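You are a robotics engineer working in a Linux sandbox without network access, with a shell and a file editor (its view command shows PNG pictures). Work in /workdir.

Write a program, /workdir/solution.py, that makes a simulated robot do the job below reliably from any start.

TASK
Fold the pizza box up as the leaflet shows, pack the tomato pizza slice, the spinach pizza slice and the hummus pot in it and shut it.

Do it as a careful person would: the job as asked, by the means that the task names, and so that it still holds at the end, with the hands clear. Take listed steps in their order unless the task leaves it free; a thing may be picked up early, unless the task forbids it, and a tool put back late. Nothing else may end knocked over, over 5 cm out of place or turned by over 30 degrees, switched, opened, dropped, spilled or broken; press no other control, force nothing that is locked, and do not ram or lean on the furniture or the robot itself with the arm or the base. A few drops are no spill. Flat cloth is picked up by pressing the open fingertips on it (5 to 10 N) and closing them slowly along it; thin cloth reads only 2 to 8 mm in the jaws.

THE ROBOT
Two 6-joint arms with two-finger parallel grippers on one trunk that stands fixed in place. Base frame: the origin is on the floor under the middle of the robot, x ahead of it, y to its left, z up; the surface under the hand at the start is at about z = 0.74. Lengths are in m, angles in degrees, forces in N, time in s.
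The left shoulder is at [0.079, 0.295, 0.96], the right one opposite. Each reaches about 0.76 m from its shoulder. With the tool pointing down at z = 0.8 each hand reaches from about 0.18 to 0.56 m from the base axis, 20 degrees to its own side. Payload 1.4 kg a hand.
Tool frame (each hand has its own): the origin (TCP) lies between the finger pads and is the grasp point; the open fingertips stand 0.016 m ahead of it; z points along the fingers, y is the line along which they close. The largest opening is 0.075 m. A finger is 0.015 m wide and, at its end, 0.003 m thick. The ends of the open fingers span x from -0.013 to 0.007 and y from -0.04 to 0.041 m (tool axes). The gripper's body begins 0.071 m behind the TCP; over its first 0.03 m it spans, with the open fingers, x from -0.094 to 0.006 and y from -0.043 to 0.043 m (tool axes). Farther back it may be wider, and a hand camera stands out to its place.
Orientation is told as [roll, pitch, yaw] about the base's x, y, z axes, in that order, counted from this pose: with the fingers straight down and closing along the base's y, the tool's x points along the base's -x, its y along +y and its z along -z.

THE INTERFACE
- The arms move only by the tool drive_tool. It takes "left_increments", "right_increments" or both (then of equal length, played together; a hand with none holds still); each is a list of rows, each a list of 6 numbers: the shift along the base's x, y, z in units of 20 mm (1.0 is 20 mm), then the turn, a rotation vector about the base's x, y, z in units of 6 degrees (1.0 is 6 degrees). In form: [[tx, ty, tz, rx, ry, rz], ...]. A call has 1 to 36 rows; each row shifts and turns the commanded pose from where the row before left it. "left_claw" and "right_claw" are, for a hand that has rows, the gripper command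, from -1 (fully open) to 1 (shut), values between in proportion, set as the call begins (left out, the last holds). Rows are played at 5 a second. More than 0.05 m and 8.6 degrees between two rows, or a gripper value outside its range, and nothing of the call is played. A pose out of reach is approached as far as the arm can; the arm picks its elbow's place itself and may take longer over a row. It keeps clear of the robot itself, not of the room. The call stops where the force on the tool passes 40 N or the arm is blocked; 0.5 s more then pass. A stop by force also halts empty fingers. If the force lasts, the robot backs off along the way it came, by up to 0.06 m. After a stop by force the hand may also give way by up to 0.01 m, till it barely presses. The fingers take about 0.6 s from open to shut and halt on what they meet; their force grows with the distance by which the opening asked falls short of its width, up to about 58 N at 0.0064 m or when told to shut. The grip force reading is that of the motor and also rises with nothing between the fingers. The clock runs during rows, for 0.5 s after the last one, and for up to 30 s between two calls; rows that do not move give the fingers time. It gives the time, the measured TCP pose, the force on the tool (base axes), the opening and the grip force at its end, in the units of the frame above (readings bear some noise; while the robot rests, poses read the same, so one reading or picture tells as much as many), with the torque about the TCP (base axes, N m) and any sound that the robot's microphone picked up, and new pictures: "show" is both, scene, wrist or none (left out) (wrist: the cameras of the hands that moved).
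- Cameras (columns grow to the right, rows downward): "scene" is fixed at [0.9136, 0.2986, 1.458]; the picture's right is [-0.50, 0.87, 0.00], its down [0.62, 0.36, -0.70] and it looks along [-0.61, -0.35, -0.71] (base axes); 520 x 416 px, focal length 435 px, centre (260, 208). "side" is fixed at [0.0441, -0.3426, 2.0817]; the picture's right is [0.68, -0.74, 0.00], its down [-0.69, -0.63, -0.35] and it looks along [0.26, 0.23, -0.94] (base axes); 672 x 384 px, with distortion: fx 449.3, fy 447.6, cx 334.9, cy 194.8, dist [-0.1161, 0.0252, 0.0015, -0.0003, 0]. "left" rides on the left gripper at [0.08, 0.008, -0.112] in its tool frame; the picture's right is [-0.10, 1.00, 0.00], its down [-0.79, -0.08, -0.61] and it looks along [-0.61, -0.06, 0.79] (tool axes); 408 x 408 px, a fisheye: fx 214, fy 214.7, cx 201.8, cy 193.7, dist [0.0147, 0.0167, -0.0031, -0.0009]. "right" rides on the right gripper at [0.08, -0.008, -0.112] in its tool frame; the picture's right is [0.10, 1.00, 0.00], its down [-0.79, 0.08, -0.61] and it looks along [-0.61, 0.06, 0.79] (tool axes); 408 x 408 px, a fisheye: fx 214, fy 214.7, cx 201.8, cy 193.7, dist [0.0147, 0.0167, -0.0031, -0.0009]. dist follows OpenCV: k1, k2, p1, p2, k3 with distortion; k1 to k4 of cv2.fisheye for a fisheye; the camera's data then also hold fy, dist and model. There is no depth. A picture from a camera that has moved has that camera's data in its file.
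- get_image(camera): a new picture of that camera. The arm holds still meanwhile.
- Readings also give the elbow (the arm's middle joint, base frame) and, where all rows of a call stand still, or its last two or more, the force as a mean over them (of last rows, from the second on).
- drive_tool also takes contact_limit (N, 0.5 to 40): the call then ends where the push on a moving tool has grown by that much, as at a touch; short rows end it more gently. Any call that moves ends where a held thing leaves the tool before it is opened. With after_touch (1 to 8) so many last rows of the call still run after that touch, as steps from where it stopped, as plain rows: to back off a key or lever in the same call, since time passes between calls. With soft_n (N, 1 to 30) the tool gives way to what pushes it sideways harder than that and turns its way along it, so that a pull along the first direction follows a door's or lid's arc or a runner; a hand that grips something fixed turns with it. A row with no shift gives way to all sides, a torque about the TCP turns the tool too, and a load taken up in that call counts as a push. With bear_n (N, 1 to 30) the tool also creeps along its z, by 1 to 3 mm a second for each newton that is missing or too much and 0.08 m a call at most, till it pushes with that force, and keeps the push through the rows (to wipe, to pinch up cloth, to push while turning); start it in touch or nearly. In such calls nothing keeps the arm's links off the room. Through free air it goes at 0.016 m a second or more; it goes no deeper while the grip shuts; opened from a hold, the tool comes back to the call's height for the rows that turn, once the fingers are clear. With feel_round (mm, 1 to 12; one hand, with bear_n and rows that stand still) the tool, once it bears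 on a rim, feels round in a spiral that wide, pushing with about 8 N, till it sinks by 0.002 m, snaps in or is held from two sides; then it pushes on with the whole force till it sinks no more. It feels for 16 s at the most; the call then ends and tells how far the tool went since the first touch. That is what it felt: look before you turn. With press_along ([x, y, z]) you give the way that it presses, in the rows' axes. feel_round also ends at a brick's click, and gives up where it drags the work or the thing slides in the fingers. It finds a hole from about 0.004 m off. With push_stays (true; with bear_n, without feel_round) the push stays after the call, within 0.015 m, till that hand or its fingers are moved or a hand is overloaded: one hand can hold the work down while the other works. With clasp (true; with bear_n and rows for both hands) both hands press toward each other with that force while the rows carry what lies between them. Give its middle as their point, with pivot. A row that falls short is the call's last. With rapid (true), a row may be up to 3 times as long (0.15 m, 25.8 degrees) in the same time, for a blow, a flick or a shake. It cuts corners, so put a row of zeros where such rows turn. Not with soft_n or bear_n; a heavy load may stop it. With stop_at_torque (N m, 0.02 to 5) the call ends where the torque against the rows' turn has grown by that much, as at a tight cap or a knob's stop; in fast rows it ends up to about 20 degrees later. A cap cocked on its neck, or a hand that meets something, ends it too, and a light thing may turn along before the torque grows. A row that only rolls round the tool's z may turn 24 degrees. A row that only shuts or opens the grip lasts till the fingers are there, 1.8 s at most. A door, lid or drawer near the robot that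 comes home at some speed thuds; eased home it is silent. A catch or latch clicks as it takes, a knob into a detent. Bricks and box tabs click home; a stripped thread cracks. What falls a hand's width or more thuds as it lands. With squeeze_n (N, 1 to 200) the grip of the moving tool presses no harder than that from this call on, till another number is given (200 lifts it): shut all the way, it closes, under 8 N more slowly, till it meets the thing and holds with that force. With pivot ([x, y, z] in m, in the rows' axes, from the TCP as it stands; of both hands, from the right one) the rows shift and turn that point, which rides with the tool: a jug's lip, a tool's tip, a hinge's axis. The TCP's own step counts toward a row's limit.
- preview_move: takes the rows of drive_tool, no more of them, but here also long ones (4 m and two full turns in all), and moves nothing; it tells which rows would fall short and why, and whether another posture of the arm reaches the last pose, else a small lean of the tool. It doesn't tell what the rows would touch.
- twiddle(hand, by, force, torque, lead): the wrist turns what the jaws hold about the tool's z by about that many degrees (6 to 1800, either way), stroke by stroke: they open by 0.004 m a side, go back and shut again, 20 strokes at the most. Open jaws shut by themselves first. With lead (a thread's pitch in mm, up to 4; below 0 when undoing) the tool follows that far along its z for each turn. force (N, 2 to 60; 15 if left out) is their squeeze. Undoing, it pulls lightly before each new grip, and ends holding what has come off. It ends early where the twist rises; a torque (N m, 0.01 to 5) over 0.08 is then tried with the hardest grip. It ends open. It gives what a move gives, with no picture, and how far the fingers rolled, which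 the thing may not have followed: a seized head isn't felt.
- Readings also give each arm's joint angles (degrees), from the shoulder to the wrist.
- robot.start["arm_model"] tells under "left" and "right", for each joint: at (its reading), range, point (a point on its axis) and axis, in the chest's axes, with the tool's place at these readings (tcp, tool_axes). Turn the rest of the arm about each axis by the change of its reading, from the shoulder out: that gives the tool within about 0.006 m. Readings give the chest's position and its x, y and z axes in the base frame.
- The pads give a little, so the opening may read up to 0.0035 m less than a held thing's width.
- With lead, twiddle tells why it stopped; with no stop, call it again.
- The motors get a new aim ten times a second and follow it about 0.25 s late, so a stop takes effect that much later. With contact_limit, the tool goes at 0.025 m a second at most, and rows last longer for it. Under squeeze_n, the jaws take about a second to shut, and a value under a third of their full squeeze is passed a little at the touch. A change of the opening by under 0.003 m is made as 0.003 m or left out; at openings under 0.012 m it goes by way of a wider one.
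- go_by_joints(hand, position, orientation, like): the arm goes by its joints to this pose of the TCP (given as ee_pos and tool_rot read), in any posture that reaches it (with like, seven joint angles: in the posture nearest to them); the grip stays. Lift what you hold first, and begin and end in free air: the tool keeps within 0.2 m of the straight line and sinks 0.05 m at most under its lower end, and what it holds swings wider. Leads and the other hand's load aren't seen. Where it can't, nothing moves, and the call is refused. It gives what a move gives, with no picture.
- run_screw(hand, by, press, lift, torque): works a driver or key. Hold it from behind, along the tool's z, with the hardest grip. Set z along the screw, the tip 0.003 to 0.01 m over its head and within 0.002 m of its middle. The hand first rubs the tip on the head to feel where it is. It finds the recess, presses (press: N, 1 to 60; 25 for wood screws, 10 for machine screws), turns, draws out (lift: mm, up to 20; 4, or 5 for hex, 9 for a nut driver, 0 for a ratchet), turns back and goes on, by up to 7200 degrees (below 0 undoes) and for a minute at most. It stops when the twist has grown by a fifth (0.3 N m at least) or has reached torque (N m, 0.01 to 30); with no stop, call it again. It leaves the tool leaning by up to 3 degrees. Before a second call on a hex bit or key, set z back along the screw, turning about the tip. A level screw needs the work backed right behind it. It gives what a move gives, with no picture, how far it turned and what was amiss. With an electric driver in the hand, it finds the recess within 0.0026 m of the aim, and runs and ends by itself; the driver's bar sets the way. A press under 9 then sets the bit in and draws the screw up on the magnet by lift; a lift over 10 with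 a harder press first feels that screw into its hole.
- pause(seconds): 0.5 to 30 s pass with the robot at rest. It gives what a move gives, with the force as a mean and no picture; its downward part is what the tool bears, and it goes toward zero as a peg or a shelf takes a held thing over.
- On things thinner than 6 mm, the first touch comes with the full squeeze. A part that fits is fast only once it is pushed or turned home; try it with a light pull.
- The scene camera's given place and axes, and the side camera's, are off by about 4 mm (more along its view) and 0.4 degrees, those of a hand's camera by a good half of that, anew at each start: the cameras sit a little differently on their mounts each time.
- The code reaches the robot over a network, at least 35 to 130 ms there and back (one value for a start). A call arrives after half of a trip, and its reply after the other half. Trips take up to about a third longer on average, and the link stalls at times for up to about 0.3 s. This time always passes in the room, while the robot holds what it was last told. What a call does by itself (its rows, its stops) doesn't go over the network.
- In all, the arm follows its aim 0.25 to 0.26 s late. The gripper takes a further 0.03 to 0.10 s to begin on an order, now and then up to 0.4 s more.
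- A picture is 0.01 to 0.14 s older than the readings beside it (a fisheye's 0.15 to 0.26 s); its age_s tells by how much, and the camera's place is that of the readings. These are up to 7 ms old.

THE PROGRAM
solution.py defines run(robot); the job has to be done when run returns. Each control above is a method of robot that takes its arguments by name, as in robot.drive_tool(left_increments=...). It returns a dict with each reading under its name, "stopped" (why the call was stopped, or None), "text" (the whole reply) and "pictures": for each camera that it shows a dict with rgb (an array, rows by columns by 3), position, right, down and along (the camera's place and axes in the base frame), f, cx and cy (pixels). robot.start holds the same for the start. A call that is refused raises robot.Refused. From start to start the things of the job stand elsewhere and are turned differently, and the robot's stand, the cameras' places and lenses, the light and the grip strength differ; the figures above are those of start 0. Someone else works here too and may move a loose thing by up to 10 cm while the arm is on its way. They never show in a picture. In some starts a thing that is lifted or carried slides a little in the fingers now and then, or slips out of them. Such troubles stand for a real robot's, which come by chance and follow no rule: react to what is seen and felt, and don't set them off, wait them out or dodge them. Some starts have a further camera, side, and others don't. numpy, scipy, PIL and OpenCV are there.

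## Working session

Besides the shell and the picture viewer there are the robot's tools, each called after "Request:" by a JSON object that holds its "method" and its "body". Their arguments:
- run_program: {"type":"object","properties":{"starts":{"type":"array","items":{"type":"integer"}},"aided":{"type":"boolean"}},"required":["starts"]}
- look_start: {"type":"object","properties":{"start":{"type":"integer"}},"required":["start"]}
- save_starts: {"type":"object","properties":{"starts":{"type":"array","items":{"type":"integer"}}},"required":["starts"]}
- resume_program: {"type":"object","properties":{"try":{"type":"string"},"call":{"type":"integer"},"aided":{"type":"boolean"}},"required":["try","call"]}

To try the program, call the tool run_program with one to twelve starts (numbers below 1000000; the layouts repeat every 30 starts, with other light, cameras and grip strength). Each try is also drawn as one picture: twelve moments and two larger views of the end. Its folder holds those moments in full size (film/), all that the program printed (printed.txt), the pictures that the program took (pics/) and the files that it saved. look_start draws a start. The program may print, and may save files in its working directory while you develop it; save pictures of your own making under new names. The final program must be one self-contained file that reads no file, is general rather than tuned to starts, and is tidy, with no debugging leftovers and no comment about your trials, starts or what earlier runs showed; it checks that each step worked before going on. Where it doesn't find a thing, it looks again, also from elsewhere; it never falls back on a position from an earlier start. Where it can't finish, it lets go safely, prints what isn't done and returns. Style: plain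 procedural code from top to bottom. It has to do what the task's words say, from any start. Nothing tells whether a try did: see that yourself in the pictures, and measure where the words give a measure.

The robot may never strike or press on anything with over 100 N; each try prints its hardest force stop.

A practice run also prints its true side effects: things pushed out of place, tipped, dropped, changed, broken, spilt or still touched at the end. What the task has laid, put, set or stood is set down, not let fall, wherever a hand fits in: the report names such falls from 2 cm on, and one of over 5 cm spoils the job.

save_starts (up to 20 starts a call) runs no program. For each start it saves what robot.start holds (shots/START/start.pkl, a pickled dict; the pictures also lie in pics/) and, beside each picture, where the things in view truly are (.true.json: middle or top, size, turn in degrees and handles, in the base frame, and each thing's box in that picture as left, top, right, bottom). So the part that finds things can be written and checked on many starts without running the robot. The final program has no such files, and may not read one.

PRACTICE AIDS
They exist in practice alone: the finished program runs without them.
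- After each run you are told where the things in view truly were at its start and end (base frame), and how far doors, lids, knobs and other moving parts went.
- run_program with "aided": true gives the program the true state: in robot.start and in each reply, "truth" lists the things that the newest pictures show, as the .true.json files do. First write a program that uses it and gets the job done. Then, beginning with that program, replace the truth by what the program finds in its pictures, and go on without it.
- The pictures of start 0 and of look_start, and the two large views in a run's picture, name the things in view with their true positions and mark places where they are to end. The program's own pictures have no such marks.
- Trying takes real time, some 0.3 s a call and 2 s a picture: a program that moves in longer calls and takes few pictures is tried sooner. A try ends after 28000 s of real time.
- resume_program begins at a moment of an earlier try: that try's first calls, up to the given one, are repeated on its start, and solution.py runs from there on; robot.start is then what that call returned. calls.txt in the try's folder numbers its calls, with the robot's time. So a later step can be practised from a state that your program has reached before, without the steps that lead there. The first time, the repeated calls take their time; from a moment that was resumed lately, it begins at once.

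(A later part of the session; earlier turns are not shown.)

View /workdir/tmp/a.png

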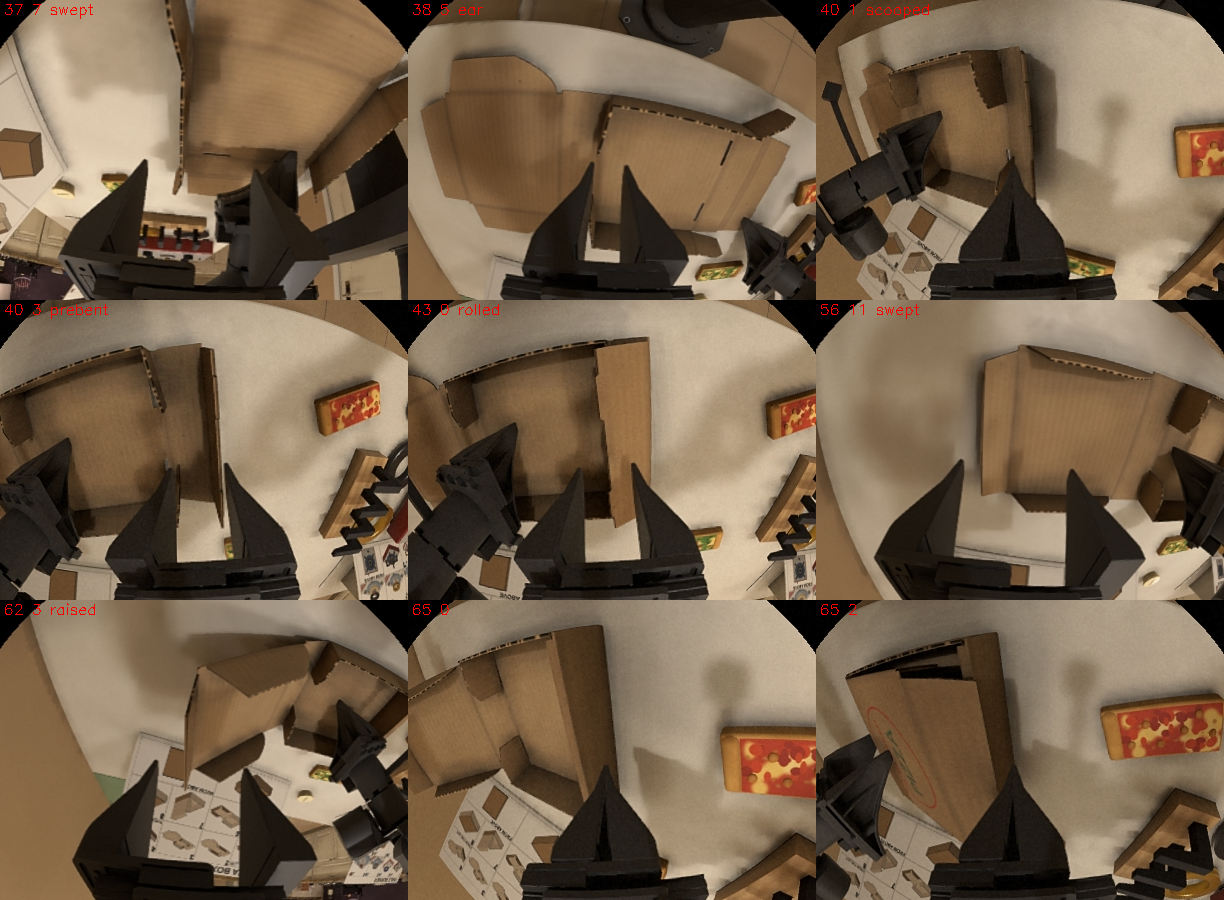

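```bash
cd /workdir && wc -l src/*.py && cat src/a_geom.py src/b_track.py
```

```text
  144 src/a_geom.py
  147 src/b_track.py
  207 src/c_arm.py
  379 src/d_fold.py
   91 src/dev.py
  968 total
import numpy as np
import cv2
from scipy.spatial.transform import Rotation


# ---------------------------------------------------------------- poses

def unit(v):
    v = np.asarray(v, float)
    return v / np.linalg.norm(v)


def turn(vector_deg):
    return Rotation.from_rotvec(np.asarray(vector_deg, float), degrees=True).as_matrix()


def turn_vector(matrix):
    return Rotation.from_matrix(matrix).as_rotvec(degrees=True)


def pose(position=(0, 0, 0), matrix=None):
    T = np.eye(4)
    T[:3, 3] = position
    if matrix is not None:
        T[:3, :3] = matrix
    return T


def inverse(T):
    return pose(-T[:3, :3].T @ T[:3, 3], T[:3, :3].T)


def apply(T, points):
    return np.asarray(points, float) @ T[:3, :3].T + T[:3, 3]


def about(point, vector_deg):
    """The motion that turns space about a line through a point."""
    R = turn(vector_deg)
    return pose(np.asarray(point, float) - R @ np.asarray(point, float), R)


def tool_matrix(roll, pitch, yaw):
    return Rotation.from_euler("xyz", [roll, pitch, yaw], degrees=True).as_matrix() @ np.diag([-1.0, 1.0, -1.0])


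def read_pose(reply, hand):
    return pose(reply[hand + "_ee_pos"], tool_matrix(*reply[hand + "_tool_rot"]))


# ---------------------------------------------------------------- cameras

def camera_pose(picture):
    axes = np.stack([picture["right"], picture["down"], picture["along"]], 1)
    u, _, vt = np.linalg.svd(axes)
    return pose(picture["position"], u @ vt)


def project(picture, points):
    """Pixels of points that are given in the camera's own frame."""
    x, y, z = points[..., 0], points[..., 1], points[..., 2]
    if picture.get("model") == "fisheye":
        k = picture["dist"]
        r = np.hypot(x, y) + 1e-12
        angle = np.minimum(np.arctan2(r, z), 1.5)
        a2 = angle * angle
        scale = angle * (1 + a2 * (k[0] + a2 * (k[1] + a2 * (k[2] + a2 * k[3])))) / r
        x, y = x * scale, y * scale
    else:
        z = np.maximum(z, 1e-3)
        x, y = np.clip(x / z, -1.5, 1.5), np.clip(y / z, -1.5, 1.5)
        if picture.get("dist") is not None:
            k1, k2, p1, p2, k3 = picture["dist"]
            r2 = x * x + y * y
            scale = 1 + r2 * (k1 + r2 * (k2 + r2 * k3))
            x, y = (x * scale + 2 * p1 * x * y + p2 * (r2 + 2 * x * x),
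                    y * scale + p1 * (r2 + 2 * y * y) + 2 * p2 * x * y)
    return np.stack([picture["f"] * x + picture["cx"], picture.get("fy", picture["f"]) * y + picture["cy"]], -1)


def sample(image, pixels):
    flat = pixels.reshape(-1, pixels.shape[-2], 2).astype(np.float32)
    values = cv2.remap(image, flat[..., 0], flat[..., 1], cv2.INTER_LINEAR, borderMode=cv2.BORDER_CONSTANT)
    return values.reshape(pixels.shape[:-1] + image.shape[2:])


# ---------------------------------------------------------------- the blank
# Box frame, in m: origin on the table under the floor's middle, x to the far side wall, y to the front wall.

CARD = 0.0026
MID = CARD / 2


def mirrored(half):
    return half + [(-x, y) for x, y in reversed(half)]


def blank_panels():
    """name: (parent, point on the crease, axis of the fold, outline), as the blank lies flat."""
    panels = {
        "floor": (None, (0, 0), (1, 0), mirrored([(91.5, -81.5), (91.5, 81.5)])),
        "front": ("floor", (0, 81.5), (1, 0), mirrored([(91.5, 81.5), (91.5, 130.6)])),
        "top": ("front", (0, 130.6), (1, 0), mirrored([(88.2, 130.6), (88.2, 137.4)])),
        "inner": ("top", (0, 137.4), (1, 0), mirrored([(88.2, 137.4), (86.2, 184.2), (67, 184.2), (65, 187),
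                                                        (35, 187), (33, 184.2)])),
        "back": ("floor", (0, -81.5), (-1, 0), mirrored([(91.5, -130.8), (91.5, -81.5)])),
        "lid": ("back", (0, -130.8), (-1, 0), mirrored([(87, -284.2), (87, -130.8)])),
        "flap": ("lid", (0, -284.2), (-1, 0), mirrored([(70.5, -324.5), (82, -284.2)])),
    }
    for name, s in (("far", 1), ("near", -1)):
        def side(points):
            return [(s * x, y) for x, y in points][::s]
        panels[name + " side"] = ("floor", (s * 91.5, 0), (0, -s),
                                  side([(91.5, -78.3), (140.6, -78.3), (140.6, 78.3), (91.5, 78.3)]))
        panels[name + " front ear"] = (name + " side", (0, 78.3), (1, 0),
                                       side([(94.5, 78.3), (138.8, 78.3), (138.8, 119), (128, 137.5), (94.5, 137.5)]))
        panels[name + " back ear"] = (name + " side", (0, -78.3), (-1, 0),
                                      side([(94.5, -133.5), (128, -133.5), (138.8, -115), (138.8, -78.3), (94.5, -78.3)]))
        panels[name + " wing"] = ("lid", (s * 87, 0), (0, -s),
                                  side([(87, -275.7), (127.6, -261), (127.6, -180), (116.3, -157.7), (104.3, -143.7), (87, -135)]))
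    return {name: (parent, np.array([*point, 0]) / 1000 + [0, 0, MID], np.array([*axis, 0.0]), np.array(outline) / 1000)
            for name, (parent, point, axis, outline) in panels.items()}


PANELS = blank_panels()
HINGES = [name for name in PANELS if name != "floor"]


def panel_poses(angles):
    """For each panel, the motion that takes it from where it lies flat to where it stands at these fold angles."""
    poses = {"floor": np.eye(4)}
    for name in HINGES:
        parent, point, axis, _ = PANELS[name]
        poses[name] = poses[parent] @ about(point, axis * angles.get(name, 0.0))
    return poses


def inside(outline, points):
    """Which of the points lie within a polygon."""
    a, b = outline, np.roll(outline, -1, 0)
    x, y = points[..., 0, None], points[..., 1, None]
    spans = (a[:, 1] > y) != (b[:, 1] > y)
    cross = a[:, 0] + (y - a[:, 1]) * (b[:, 0] - a[:, 0]) / (b[:, 1] - a[:, 1] + 1e-15)
    return (spans & (x < cross)).sum(-1) % 2 == 1
from a_geom import *


# ---------------------------------------------------------------- fitting the box to pictures

def rim_samples(step=0.004):
    """Points along the cut edges of the blank: panel number, place, direction and outward normal."""
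    rows = []
    for number, (_, _, _, outline) in enumerate(PANELS.values()):
        for a, b in zip(outline, np.roll(outline, -1, 0)):
            length = np.linalg.norm(b - a)
            along = (b - a) / length
            out = np.array([along[1], -along[0]])
            count = int(length / step)
            for i in range(count if length > 0.008 else 0):
                point = a + (b - a) * (i + 0.5) / count
                if not any(inside(panel[3], point + out * 0.0005) for panel in PANELS.values()):
                    rows.append([number, *point, MID, *along, 0, *out, 0])
    rows = np.array(rows)
    return rows[:, 0].astype(int), rows[:, 1:4], rows[:, 4:7], rows[:, 7:10]


RIM_PANEL, RIM_POINT, RIM_ALONG, RIM_OUT = rim_samples()


def chain(name):
    return [] if name == "floor" else chain(PANELS[name][0]) + [name]


MOVED_BY = np.array([[hinge in chain(name) for hinge in HINGES] for name in PANELS])


def first_hit(poses, eye, points, skip):
    """For rays from the eye through the points: how far along they first meet a panel (1 is at the point)."""
    nearest = np.full(len(points), np.inf)
    for number, name in enumerate(PANELS):
        back = inverse(poses[name])
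        start = apply(back, eye)
        ray = apply(back, points) - start
        face = CARD if start[2] > MID else 0.0
        t = (face - start[2]) / (ray[:, 2] + 1e-12)
        hit = (t > 0) & (skip != number) & inside(PANELS[name][3], start[:2] + t[:, None] * ray[:, :2])
        nearest = np.where(hit, np.minimum(nearest, t), nearest)
    return nearest


def rim_in_space(box, angles, eye):
    """The rim points as seen from the eye: places on the silhouette, directions, normals, and the panels' poses."""
    poses = {name: box @ T for name, T in panel_poses(angles).items()}
    T = np.array(list(poses.values()))[RIM_PANEL]
    R = T[:, :3, :3]
    point = np.einsum("nij,nj->ni", R, RIM_POINT) + T[:, :3, 3]
    along, out = np.einsum("nij,nj->ni", R, RIM_ALONG), np.einsum("nij,nj->ni", R, RIM_OUT)
    sight = eye - point
    facing = np.sign((sight * R[:, :, 2]).sum(1))
    point = point - (np.sign((sight * out).sum(1)) * facing * MID)[:, None] * R[:, :, 2]
    return point, along, out, poses


def prepare(picture):
    """Brightness for finding edges, and a map of what is neither the robot's dark body nor outside the lens."""
    rgb = picture["rgb"].astype(np.float32)
    light = cv2.GaussianBlur(0.4 * rgb[..., 1] + 0.6 * rgb[..., 2], (0, 0), 0.6)
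    soft = cv2.GaussianBlur(rgb, (0, 0), 1.0)
    dark = soft[..., 0] < 55
    return light, 1 - cv2.dilate(dark.astype(np.uint8), np.ones((5, 5), np.uint8)).astype(np.float32)


def find_rim(view, box, angles, reach):
    """Look for the card's edge across each visible rim point. Gives the points' numbers, pixels and directions."""
    picture, eye, back = view["picture"], view["pose"][:3, 3], inverse(view["pose"])
    point, along, out, poses = rim_in_space(box, angles, eye)
    pixel = project(picture, apply(back, point))
    tangent = project(picture, apply(back, point + along * 1e-3)) - pixel
    outward = project(picture, apply(back, point + out * 1e-3)) - pixel
    normal = np.stack([tangent[:, 1], -tangent[:, 0]], 1) / (np.linalg.norm(tangent, axis=1)[:, None] + 1e-9)
    normal *= np.where((normal * outward).sum(1) < 0, -1, 1)[:, None]
    height, width = picture["rgb"].shape[:2]
    seen = (pixel > 3).all(1) & (pixel < [width - 4, height - 4]).all(1) & (apply(back, point)[:, 2] > 0.01)
    seen &= first_hit(poses, eye, point, RIM_PANEL) > 1 - 0.002 / np.linalg.norm(point - eye, axis=1)
    aside = np.cross(along, point - eye)
    aside *= (np.sign((aside * out).sum(1)) / (np.linalg.norm(aside, axis=1) + 1e-12))[:, None]
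    clear = np.isinf(first_hit(poses, eye, point + aside * 0.002, RIM_PANEL))
    clear &= np.isinf(first_hit(poses, eye, point + aside * 0.005, RIM_PANEL))
    index = np.where(seen & clear)[0]
    if len(index) == 0:
        return index, pixel[index], normal[index], 0
    steps = np.arange(-reach - 3, reach + 3.01, 0.5)
    line = pixel[index, None] + steps[None, :, None] * normal[index, None]
    light, free = sample(view["light"], line), sample(view["free"], line) > 0.9
    slope = ((light[:, 4:] - light[:, :-4]) / (np.median(light, 1)[:, None] + 20))[:, 2:-2]
    slope *= free[:, :-8] & free[:, 8:] & free[:, 4:-4]
    steps = steps[4:-4]
    j = np.clip(np.argmax(slope * np.exp(-0.3 * (steps / reach) ** 2), 1), 1, len(steps) - 2)
    i = np.arange(len(j))
    a, b, c = slope[i, j - 1], slope[i, j], slope[i, j + 1]
    shift = steps[j] + 0.5 * np.clip(0.5 * (a - c) / (a - 2 * b + c - 1e-9), -1, 1)
    good = (b > 0.1) & (a > 0) & (c > 0)
    found = pixel[index] + shift[:, None] * normal[index]
    return index[good], found[good], normal[index][good], int(free[:, free.shape[1] // 2].sum())


def fit_box(views, box, angles, box_spread, angle_spread, reaches=(16, 10, 6, 4, 3, 3)):
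    """Adjust the box's pose, its fold angles and the cameras' poses till the card's edges match the pictures."""
    size = 6 + len(HINGES)
    prior = np.zeros((size + 6 * len(views),) * 2)
    spreads = np.r_[box_spread, [angle_spread.get(name, 0.3) for name in HINGES]]
    prior[:size, :size] = np.diag(spreads ** -2.0)
    for k, view in enumerate(views):
        prior[size + 6 * k:size + 6 * k + 6, size + 6 * k:size + 6 * k + 6] = np.linalg.inv(view["covariance"])
    angles, moved = dict(angles), np.zeros(len(prior))
    for reach in reaches:
        matches = [find_rim(view, box, angles, reach) for view in views]
        scale = max(0.6, reach / 5)
        for _ in range(3):
            rows, errors = [], []
            for k, (view, (index, found, normal, _)) in enumerate(zip(views, matches)):
                back = inverse(view["pose"])
                point, _, _, poses = rim_in_space(box, angles, view["pose"][:3, 3])
                point = point[index]
                pixel = project(view["picture"], apply(back, point))
                slope = np.stack([((project(view["picture"], apply(back, point + d)) - pixel) * normal).sum(1) / 1e-4
                                  for d in np.eye(3) * 1e-4], 1)
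                row = np.zeros((len(index), len(prior)))
                row[:, :3], row[:, 3:6] = slope, np.radians(np.cross(point - box[:3, 3], slope))
                for j, name in enumerate(HINGES):
                    parent, crease, axis, _ = PANELS[name]
                    lever = np.cross(poses[parent][:3, :3] @ axis, point - apply(poses[parent], crease))
                    row[:, 6 + j] = np.radians((lever * slope).sum(1)) * MOVED_BY[RIM_PANEL[index], j]
                row[:, size + 6 * k:size + 6 * k + 3] = -slope
                row[:, size + 6 * k + 3:size + 6 * k + 6] = -np.radians(np.cross(point - view["centre"], slope))
                rows.append(row)
                errors.append(((pixel - found) * normal).sum(1))
            J, error = np.vstack(rows), np.concatenate(errors)
            weight = 0.25 / (scale ** 2 + error ** 2)
            information = J.T @ (J * weight[:, None]) + prior
            step = -np.linalg.solve(information, J.T @ (weight * error) + prior @ moved)
            moved += step
            box = pose(step[:3]) @ about(box[:3, 3], step[3:6]) @ box
            for j, name in enumerate(HINGES):
                angles[name] = angles.get(name, 0.0) + step[6 + j]
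            for k, view in enumerate(views):
                d = step[size + 6 * k:size + 6 * k + 6]
                view["pose"] = pose(d[:3]) @ about(view["centre"], d[3:]) @ view["pose"]
    for view, match, error in zip(views, matches, errors):
        view["matched"], view["expected"] = match[0][np.abs(error) < 1.0], match[3]
    return box, angles, np.sqrt(np.diag(np.linalg.inv(information)))
```

```bash
cd /workdir && cat src/c_arm.py src/dev.py
```

```text
from a_geom import *


# ---------------------------------------------------------------- the arms

HANDS = ("left", "right")
JOINTS = [0, 1, 3, 4, 5, 6]
STIFFNESS = np.array([80.0, 80, 80, 10, 10, 10])      # N m per radian
FLEX = np.array([0.03, 0.035, 0.065, 0.065, 0.1, 0])     # the share of a joint's give that its reading misses
MOST_LEAD, MOST_GAP = 12.0, 0.11
TIP = 0.016                                            # the fingertips stand this far ahead of the TCP
WIDEST = 0.075

world = {}                                             # the robot, its last reply and all that is known of the scene


def start_arms(robot):
    reply = robot.start
    world.update(robot=robot, reply=reply)
    for hand in HANDS:
        model = reply["arm_model"][hand]
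        chest = pose(reply["chest position"], np.array(reply["chest axes"]).T)
        u, _, vt = np.linalg.svd(chest[:3, :3] @ np.array(model["tool_axes"]).T)
        world[hand] = {
            "points": apply(chest, np.array(model["point"])[JOINTS]),
            "axes": np.array([unit(chest[:3, :3] @ model["axis"][k]) for k in JOINTS]),
            "at": np.array(model["at"])[JOINTS], "range": np.array(model["range"])[JOINTS],
            "tool": pose(apply(chest, model["tcp"]), u @ vt),
            "command": read_pose(reply, hand),
            "offset": np.zeros(6),                     # true joint angles less those read
            "usual offset": np.zeros(6),
            "lag": np.array([[0.33, 1.05, 0.45, 0.55, 0.75, 0.45], [-0.37, -1.15, -0.9, -0.47, -0.8, -0.6]]),
            "push": np.zeros(6),
        }


def forward(hand, joints):
    """The tool's pose at these joint angles, and its Jacobian."""
    arm = world[hand]
    T, points, axes = np.eye(4), [], []
    for point, axis, angle in zip(arm["points"], arm["axes"], joints - arm["at"]):
        points.append(apply(T, point))
        axes.append(T[:3, :3] @ axis)
        R = cv2.Rodrigues(axis * np.radians(angle))[0]
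        T = T @ pose(point - R @ point, R)
    T = T @ arm["tool"]
    return T, np.hstack([np.cross(axes, T[:3, 3] - points), axes]).T


def pose_error(goal, T):
    return np.r_[goal[:3, 3] - T[:3, 3], cv2.Rodrigues(goal[:3, :3] @ T[:3, :3].T)[0].ravel()]


def solve(hand, goal, joints):
    """Joint angles for a tool pose, from a guess near by, and whether they meet it."""
    for _ in range(25):
        T, J = forward(hand, joints)
        error = pose_error(goal, T)
        if np.abs(error).max() < 2e-5:
            return joints, True
        step = np.degrees(np.linalg.solve(J.T @ J + 1e-6 * np.eye(6), J.T @ error))
        joints = joints + step / max(1.0, np.abs(step).max() / 25)
    return joints, False


def read_joints(hand):
    reply = world["reply"]
    return solve(hand, read_pose(reply, hand), np.array(reply[hand + "_joint angles"])[JOINTS])[0]


def give(hand, joints, push):
    """How far each joint's command has to lead for the tool to push with this force and torque."""
    J = forward(hand, joints)[1]
    lead = J.T @ push / STIFFNESS
    return np.degrees(lead) / max(1.0, np.degrees(np.abs(lead).max()) / MOST_LEAD, np.linalg.norm(J[:3] @ lead) / MOST_GAP)


def true_joints(hand):
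    joints = read_joints(hand) + world[hand]["offset"]
    return joints - FLEX * give(hand, joints, world[hand]["push"])


def true_pose(hand):
    return forward(hand, true_joints(hand))[0]


def tip_pose(point, matrix, finger=0, opening=0.0):
    """The tool's pose that has the fingertips (or one of them: -1 or 1 along the tool's y) at a point."""
    return pose(np.asarray(point, float) - matrix @ [0, finger * opening / 2, TIP], matrix)


def between(a, b, step, turn_step=4.0):
    """Poses from after a up to b, evenly spaced."""
    shift, spin = b[:3, 3] - a[:3, 3], turn_vector(b[:3, :3] @ a[:3, :3].T)
    count = int(max(1, np.ceil(np.linalg.norm(shift) / step), np.ceil(np.linalg.norm(spin) / turn_step)))
    return [pose(a[:3, 3] + shift * k / count, turn(spin * k / count) @ a[:3, :3]) for k in range(1, count + 1)]


def command_rows(hand, path, pushes):
    """Commands that make the soft, rubbing joints follow a path of true poses and push with the given forces."""
    arm = world[hand]
    joints = [true_joints(hand)]
    for goal in path:
        joints.append(solve(hand, goal, joints[-1])[0])
    joints = np.array(joints)
    loads = [(1 + FLEX) * give(hand, q, push) for q, push in zip(joints, [arm["push"]] + pushes)]
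    steps = np.diff(joints, axis=0)
    middle, half = arm["lag"].mean(0), (arm["lag"][0] - arm["lag"][1]) / 2
    commands, lead = [], np.zeros(6)
    for k, step in enumerate(steps):
        ahead = steps[k:k + 3].sum(0) if k + 1 < len(steps) else steps[max(0, k - 2):].sum(0)
        lead = np.where(np.abs(ahead) > 0.06, np.sign(ahead), lead * 0.7)
        if k == 0:
            commands.append(joints[0] + middle + half * lead * 0.8 + loads[0])
        commands.append(joints[k + 1] + middle + half * lead + loads[k + 1])
    return [forward(hand, q - arm["offset"])[0] for q in commands], joints


def play(commands, claws=None, **options):
    """Send lists of commanded poses, one for each hand that moves. Gives whether all was played as asked."""
    rows = {}
    for hand, poses in commands.items():
        rows[hand], last = [], world[hand]["command"]
        for goal in poses:
            for T in between(last, goal, 0.045, 8.0):
                error = pose_error(T, last)
                rows[hand].append(np.r_[error[:3] / 0.02, np.degrees(error[3:]) / 6].round(5).tolist())
                last = T
        world[hand]["command"] = last
    count = max(len(r) for r in rows.values())
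    for first in range(0, count, 36):
        call = dict(options)
        if first + 36 < count:
            call.pop("show", None)
        for hand, r in rows.items():
            call[hand + "_increments"] = (r + [[0.0] * 6] * (count - len(r)))[first:first + 36]
            if claws and hand in claws:
                call[hand + "_claw"] = float(1 - 2 * claws[hand] / WIDEST)
        reply = world["reply"] = world["robot"].drive_tool(**call)
        if reply["stopped"] or "out of reach" in reply["text"]:
            print("stopped:", reply["stopped"], [l for l in reply["text"].split("\n") if "reach" in l])
            if world.get("strict") and reply["stopped"]: raise SystemExit
            for hand in HANDS if reply["stopped"] else rows:
                world[hand].update(command=read_pose(reply, hand), push=np.zeros(6))
            return False
    return True


def follow(hand, path, push=None, push_at=(0, 0, TIP), opening=None, rest=1, learn=False, ramp=4, **options):
    """Take the tool along true poses, one a row, while its push on the work goes over to the given force."""
    arm = world[hand]
    forces = np.broadcast_to(np.zeros(3) if push is None else np.asarray(push, float), (len(path), 3))
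    pushes = []
    for k, (T, force) in enumerate(zip(path, forces)):
        share = min(1, (k + 1) / min(len(path), ramp))
        pushes.append(arm["push"] * (1 - share) + share * np.r_[force, np.cross(T[:3, :3] @ push_at, force)])
    commands, joints = command_rows(hand, path, list(pushes))
    arm["push"] = pushes[-1]
    done = play({hand: commands + commands[-1:] * rest}, None if opening is None else {hand: opening}, **options)
    if done and learn and len(joints) > 3:
        reached = read_joints(hand)
        lag = solve(hand, arm["command"], reached)[0] - reached
        last = joints[-1] - joints[-4]
        for j in np.where((np.abs(last) > 0.4) & (np.abs(last) < 5))[0]:
            way = int(last[j] < 0)
            arm["lag"][way, j] += 0.3 * np.clip(lag[j] - arm["lag"][way, j], -0.5, 0.5)
    return done


def eased(path):
    """The same path, with its last stretch taken more and more slowly."""
    if len(path) < 2:
        return path
    last = between(path[-2], path[-1], 1.0, 360)[-1]
    shift, spin = last[:3, 3] - path[-2][:3, 3], turn_vector(last[:3, :3] @ path[-2][:3, :3].T)
    return path[:-1] + [pose(last[:3, 3] - shift * f, turn(-spin * f) @ last[:3, :3]) for f in (0.45, 0.15, 0.0)]


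def move(hand, *goals, step=0.02, turn_step=5.0, **options):
    path, last = [], true_pose(hand)
    for goal in goals:
        path += between(last, goal, step, turn_step)
        last = goal
    return follow(hand, eased(path), learn=options.get("push") is None, **options)


def settle(hand, goal, within=0.0012, tries=4):
    """Nudge the tool till it is at its goal; a joint that has hardly any way to go is left where it is."""
    arm = world[hand]
    weight = np.array([1000, 1000, 700, 60, 60, 40.0])
    middle, half = arm["lag"].mean(0), (arm["lag"][0] - arm["lag"][1]) / 2
    for _ in range(tries):
        joints = read_joints(hand)
        T, J = forward(hand, joints + arm["offset"])
        error = pose_error(goal, T) * weight
        if np.linalg.norm(error[:3]) < within * 1000 and np.linalg.norm(error[3:]) < 1.5:
            break
        used = np.ones(6, bool)
        for _ in range(6):
            step = np.zeros(6)
            step[used] = np.degrees(np.linalg.lstsq(J[:, used] * weight[:, None], error, rcond=0.002)[0])
            size = np.where(used, np.abs(step), np.inf)
            if size.min() > 0.2 or used.sum() == 2:
                break
            used[size.argmin()] = False
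        aims = [joints + middle + f * step + g * half * np.sign(step) for f, g in ((0, 0.6), (0.6, 0.9), (1, 0.95))]
        play({hand: [forward(hand, q)[0] for q in aims]})
from a_geom import *
from b_track import *
from c_arm import *
import pickle, copy, os
np.set_printoptions(suppress=True,linewidth=200,precision=2)
TRUE={'pizza box right side':'near side','pizza box left side':'far side','pizza box right front ear':'near front ear','pizza box left front ear':'far front ear','pizza box right back ear':'near back ear','pizza box left back ear':'far back ear','pizza box front wall':'front','pizza box wall top':'top','pizza box inner wall':'inner','pizza box back wall':'back','pizza box lid':'lid','pizza box lid flap':'flap','pizza box right lid wing':'near wing','pizza box left lid wing':'far wing'}
def take_truth(reply):
    for t in reply.get('truth',[]):
        if t['name'] in TRUE: world['true angles'][TRUE[t['name']]]=t['now']
        if t['name']=='pizza box': world['true box']=t
def short(a): return {"".join(w[0] for w in k.split()) if " " in k else k:round(float(v)) for k,v in a.items() if abs(v)>0.9}
LOG=[]
def dev_start(robot,state=None,call=None):
    world['base']=0
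    if state:
        w=pickle.load(open(state,'rb')); world.update(w); world.update(robot=robot,reply=robot.start); world['base']=(call or w['call'])
        for h in HANDS: world[h]['push']=np.r_[world[h]['push'],0,0,0][:6]
        return
    start_arms(robot); world['true angles']={}; take_truth(robot.start); b=world['true box']
    world['box']=pose([*b['centre'][:2],0.74],turn([0,0,b['yaw']-180])); world['angles']={}
    for h in HANDS: look(h,first=True)
def save(name):
    world['call']=world['base']+world['robot']._n-1
    pickle.dump({k:v for k,v in world.items() if k not in('robot',)},open(name+'.pkl','wb')); print('saved',name,'at call',world['call'])
def make_view(hand,picture,spread):
    arm=world[hand]; T,J=forward(hand,true_joints(hand))
    mount=inverse(read_pose(world['reply'],hand))@camera_pose(picture)
    A=J*np.r_[[np.pi/180]*3,[1]*3][:,None]
    light,free=prepare(picture)
    return dict(picture=picture,pose=T@mount,mount=mount,centre=T[:3,3],light=light,free=free,covariance=A@np.diag((spread*np.array([.3,.5,.5,.8,.8,.8]))**2)@A.T+np.diag([1e-3]*3+[.1]*3)**2)
def look(hand,first=False,tag=''):
    if not first: world['reply']=dict(world['reply'],**world['robot'].get_image(camera=hand))
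    reply=world['reply']; take_truth(reply)
    v=make_view(hand,reply['pictures'][hand],3 if first else 1)
    b=world['true box']; B=pose([*b['centre'][:2],0.74],turn([0,0,b['yaw']-180]))
    ang=dict(world['true angles'])
    before=true_pose(hand)
    LOG.append(dict(hand=hand,reply=reply,view={k:copy.copy(x) for k,x in v.items() if k not in('light','free')},box=B,angles=dict(ang),tag=tag))
    B2,a2,sd=fit_box([v],B,ang,[.0005,.0005,.0002,.1,.1,.3],{},reaches=(25,16,10,6,4,3,3) if first else (10,6,4,3,3))
    T=v['pose']@inverse(v['mount']); q=true_joints(hand)
    if len(v['matched'])>40: world[hand]['offset']=world[hand]['offset']+solve(hand,T,q)[0]-q
    world['box']=B2; world['angles']=ang
    LOG[-1].update(pose=v['pose'],box2=B2)
    Tb=inverse(B2)@true_pose(hand); o=reply[hand+'_opening']
    print('look',tag,hand,len(v['matched']),'/',v['expected'],'corr',(pose_error(true_pose(hand),before)[:3]*1000).round(1),'tips',(apply(Tb,[[0,-o/2,TIP],[0,o/2,TIP]])*1000).round(1).tolist(),short(ang),b['centre'],b['yaw'],b['tilt'],'F',reply[hand+'_force'],'g',reply[hand+'_grasp_force'])
def dump(): pickle.dump(LOG,open('log.pkl','wb'))
def mm(*a): return np.array(a,float)/1000
def inbox(point,rpy,finger=0,opening=0): return world['box']@tip_pose(np.array(point)/1000,tool_matrix(*rpy),finger,opening)
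def RM(yaw,*turns):
    R=tool_matrix(0,0,yaw)
    for t in turns: R=turn(t)@R
    return R
def at(point,R,finger=0,opening=0): return world['box']@tip_pose(np.array(point)/1000,R,finger,opening/1000)
def peek(hand,tag=''):
    if world.get('wide'): take_truth(world['robot'].get_image(camera='scene'))
    world['reply']=dict(world['reply'],**world['robot'].get_image(camera=hand)); r=world['reply']; take_truth(r); b=world['true box']
    print(tag,short(world['true angles']),b['centre'][:2],b['yaw'],b['tilt'] or '',rd(hand))

def tp(point,R,local=(0,0,16)): return world['box']@pose(np.array(point)/1000-R@(np.array(local)/1000),R)
def err(h,G): print('   err',(world['box'][:3,:3].T@pose_error(G,true_pose(h))[:3]*1000).round(1))
def where(h,local=(0,0,16)): return (apply(inverse(world['box'])@true_pose(h),np.array(local)/1000)*1000).round(1)

def cosd(a): return np.cos(np.radians(a))
def sind(a): return np.sin(np.radians(a))
def rd(h): r=world['reply']; return f"w {r[h+'_opening']*1000:.1f} g {r[h+'_grasp_force']} F {r[h+'_force']}"

import builtins
def quiet():
    """send prints to a file of their own, so the run's reply stays short"""
    f=open('out.txt','w'); old=builtins.print
    def p(*a,**k): k['file']=f; old(*a,**k); f.flush()
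    import c_arm,dev,sys
    for m in list(sys.modules.values()):
        if getattr(m,'__file__',None) and '/workdir/src' in m.__file__: m.print=p
    return p

def preview(paths):
    call={}; n=max(len(p) for p in paths.values())
    for h,p in paths.items():
        last=world[h]['command']; rows=[]
        for T in p+p[-1:]*(n-len(p)):
            e=pose_error(T,last); rows.append(np.r_[e[:3]/0.02,np.degrees(e[3:])/6].round(5).tolist()); last=T
        call[h+'_increments']=rows
    return world['robot'].preview_move(**call)

SEEN={}
def short(a):
    out={}
    for k,v in a.items():
        if abs(v-SEEN.get(k,0))>0.9: SEEN[k]=v; out["".join(w[0] for w in k.split()) if " " in k else k]=round(float(v))
    return out
```

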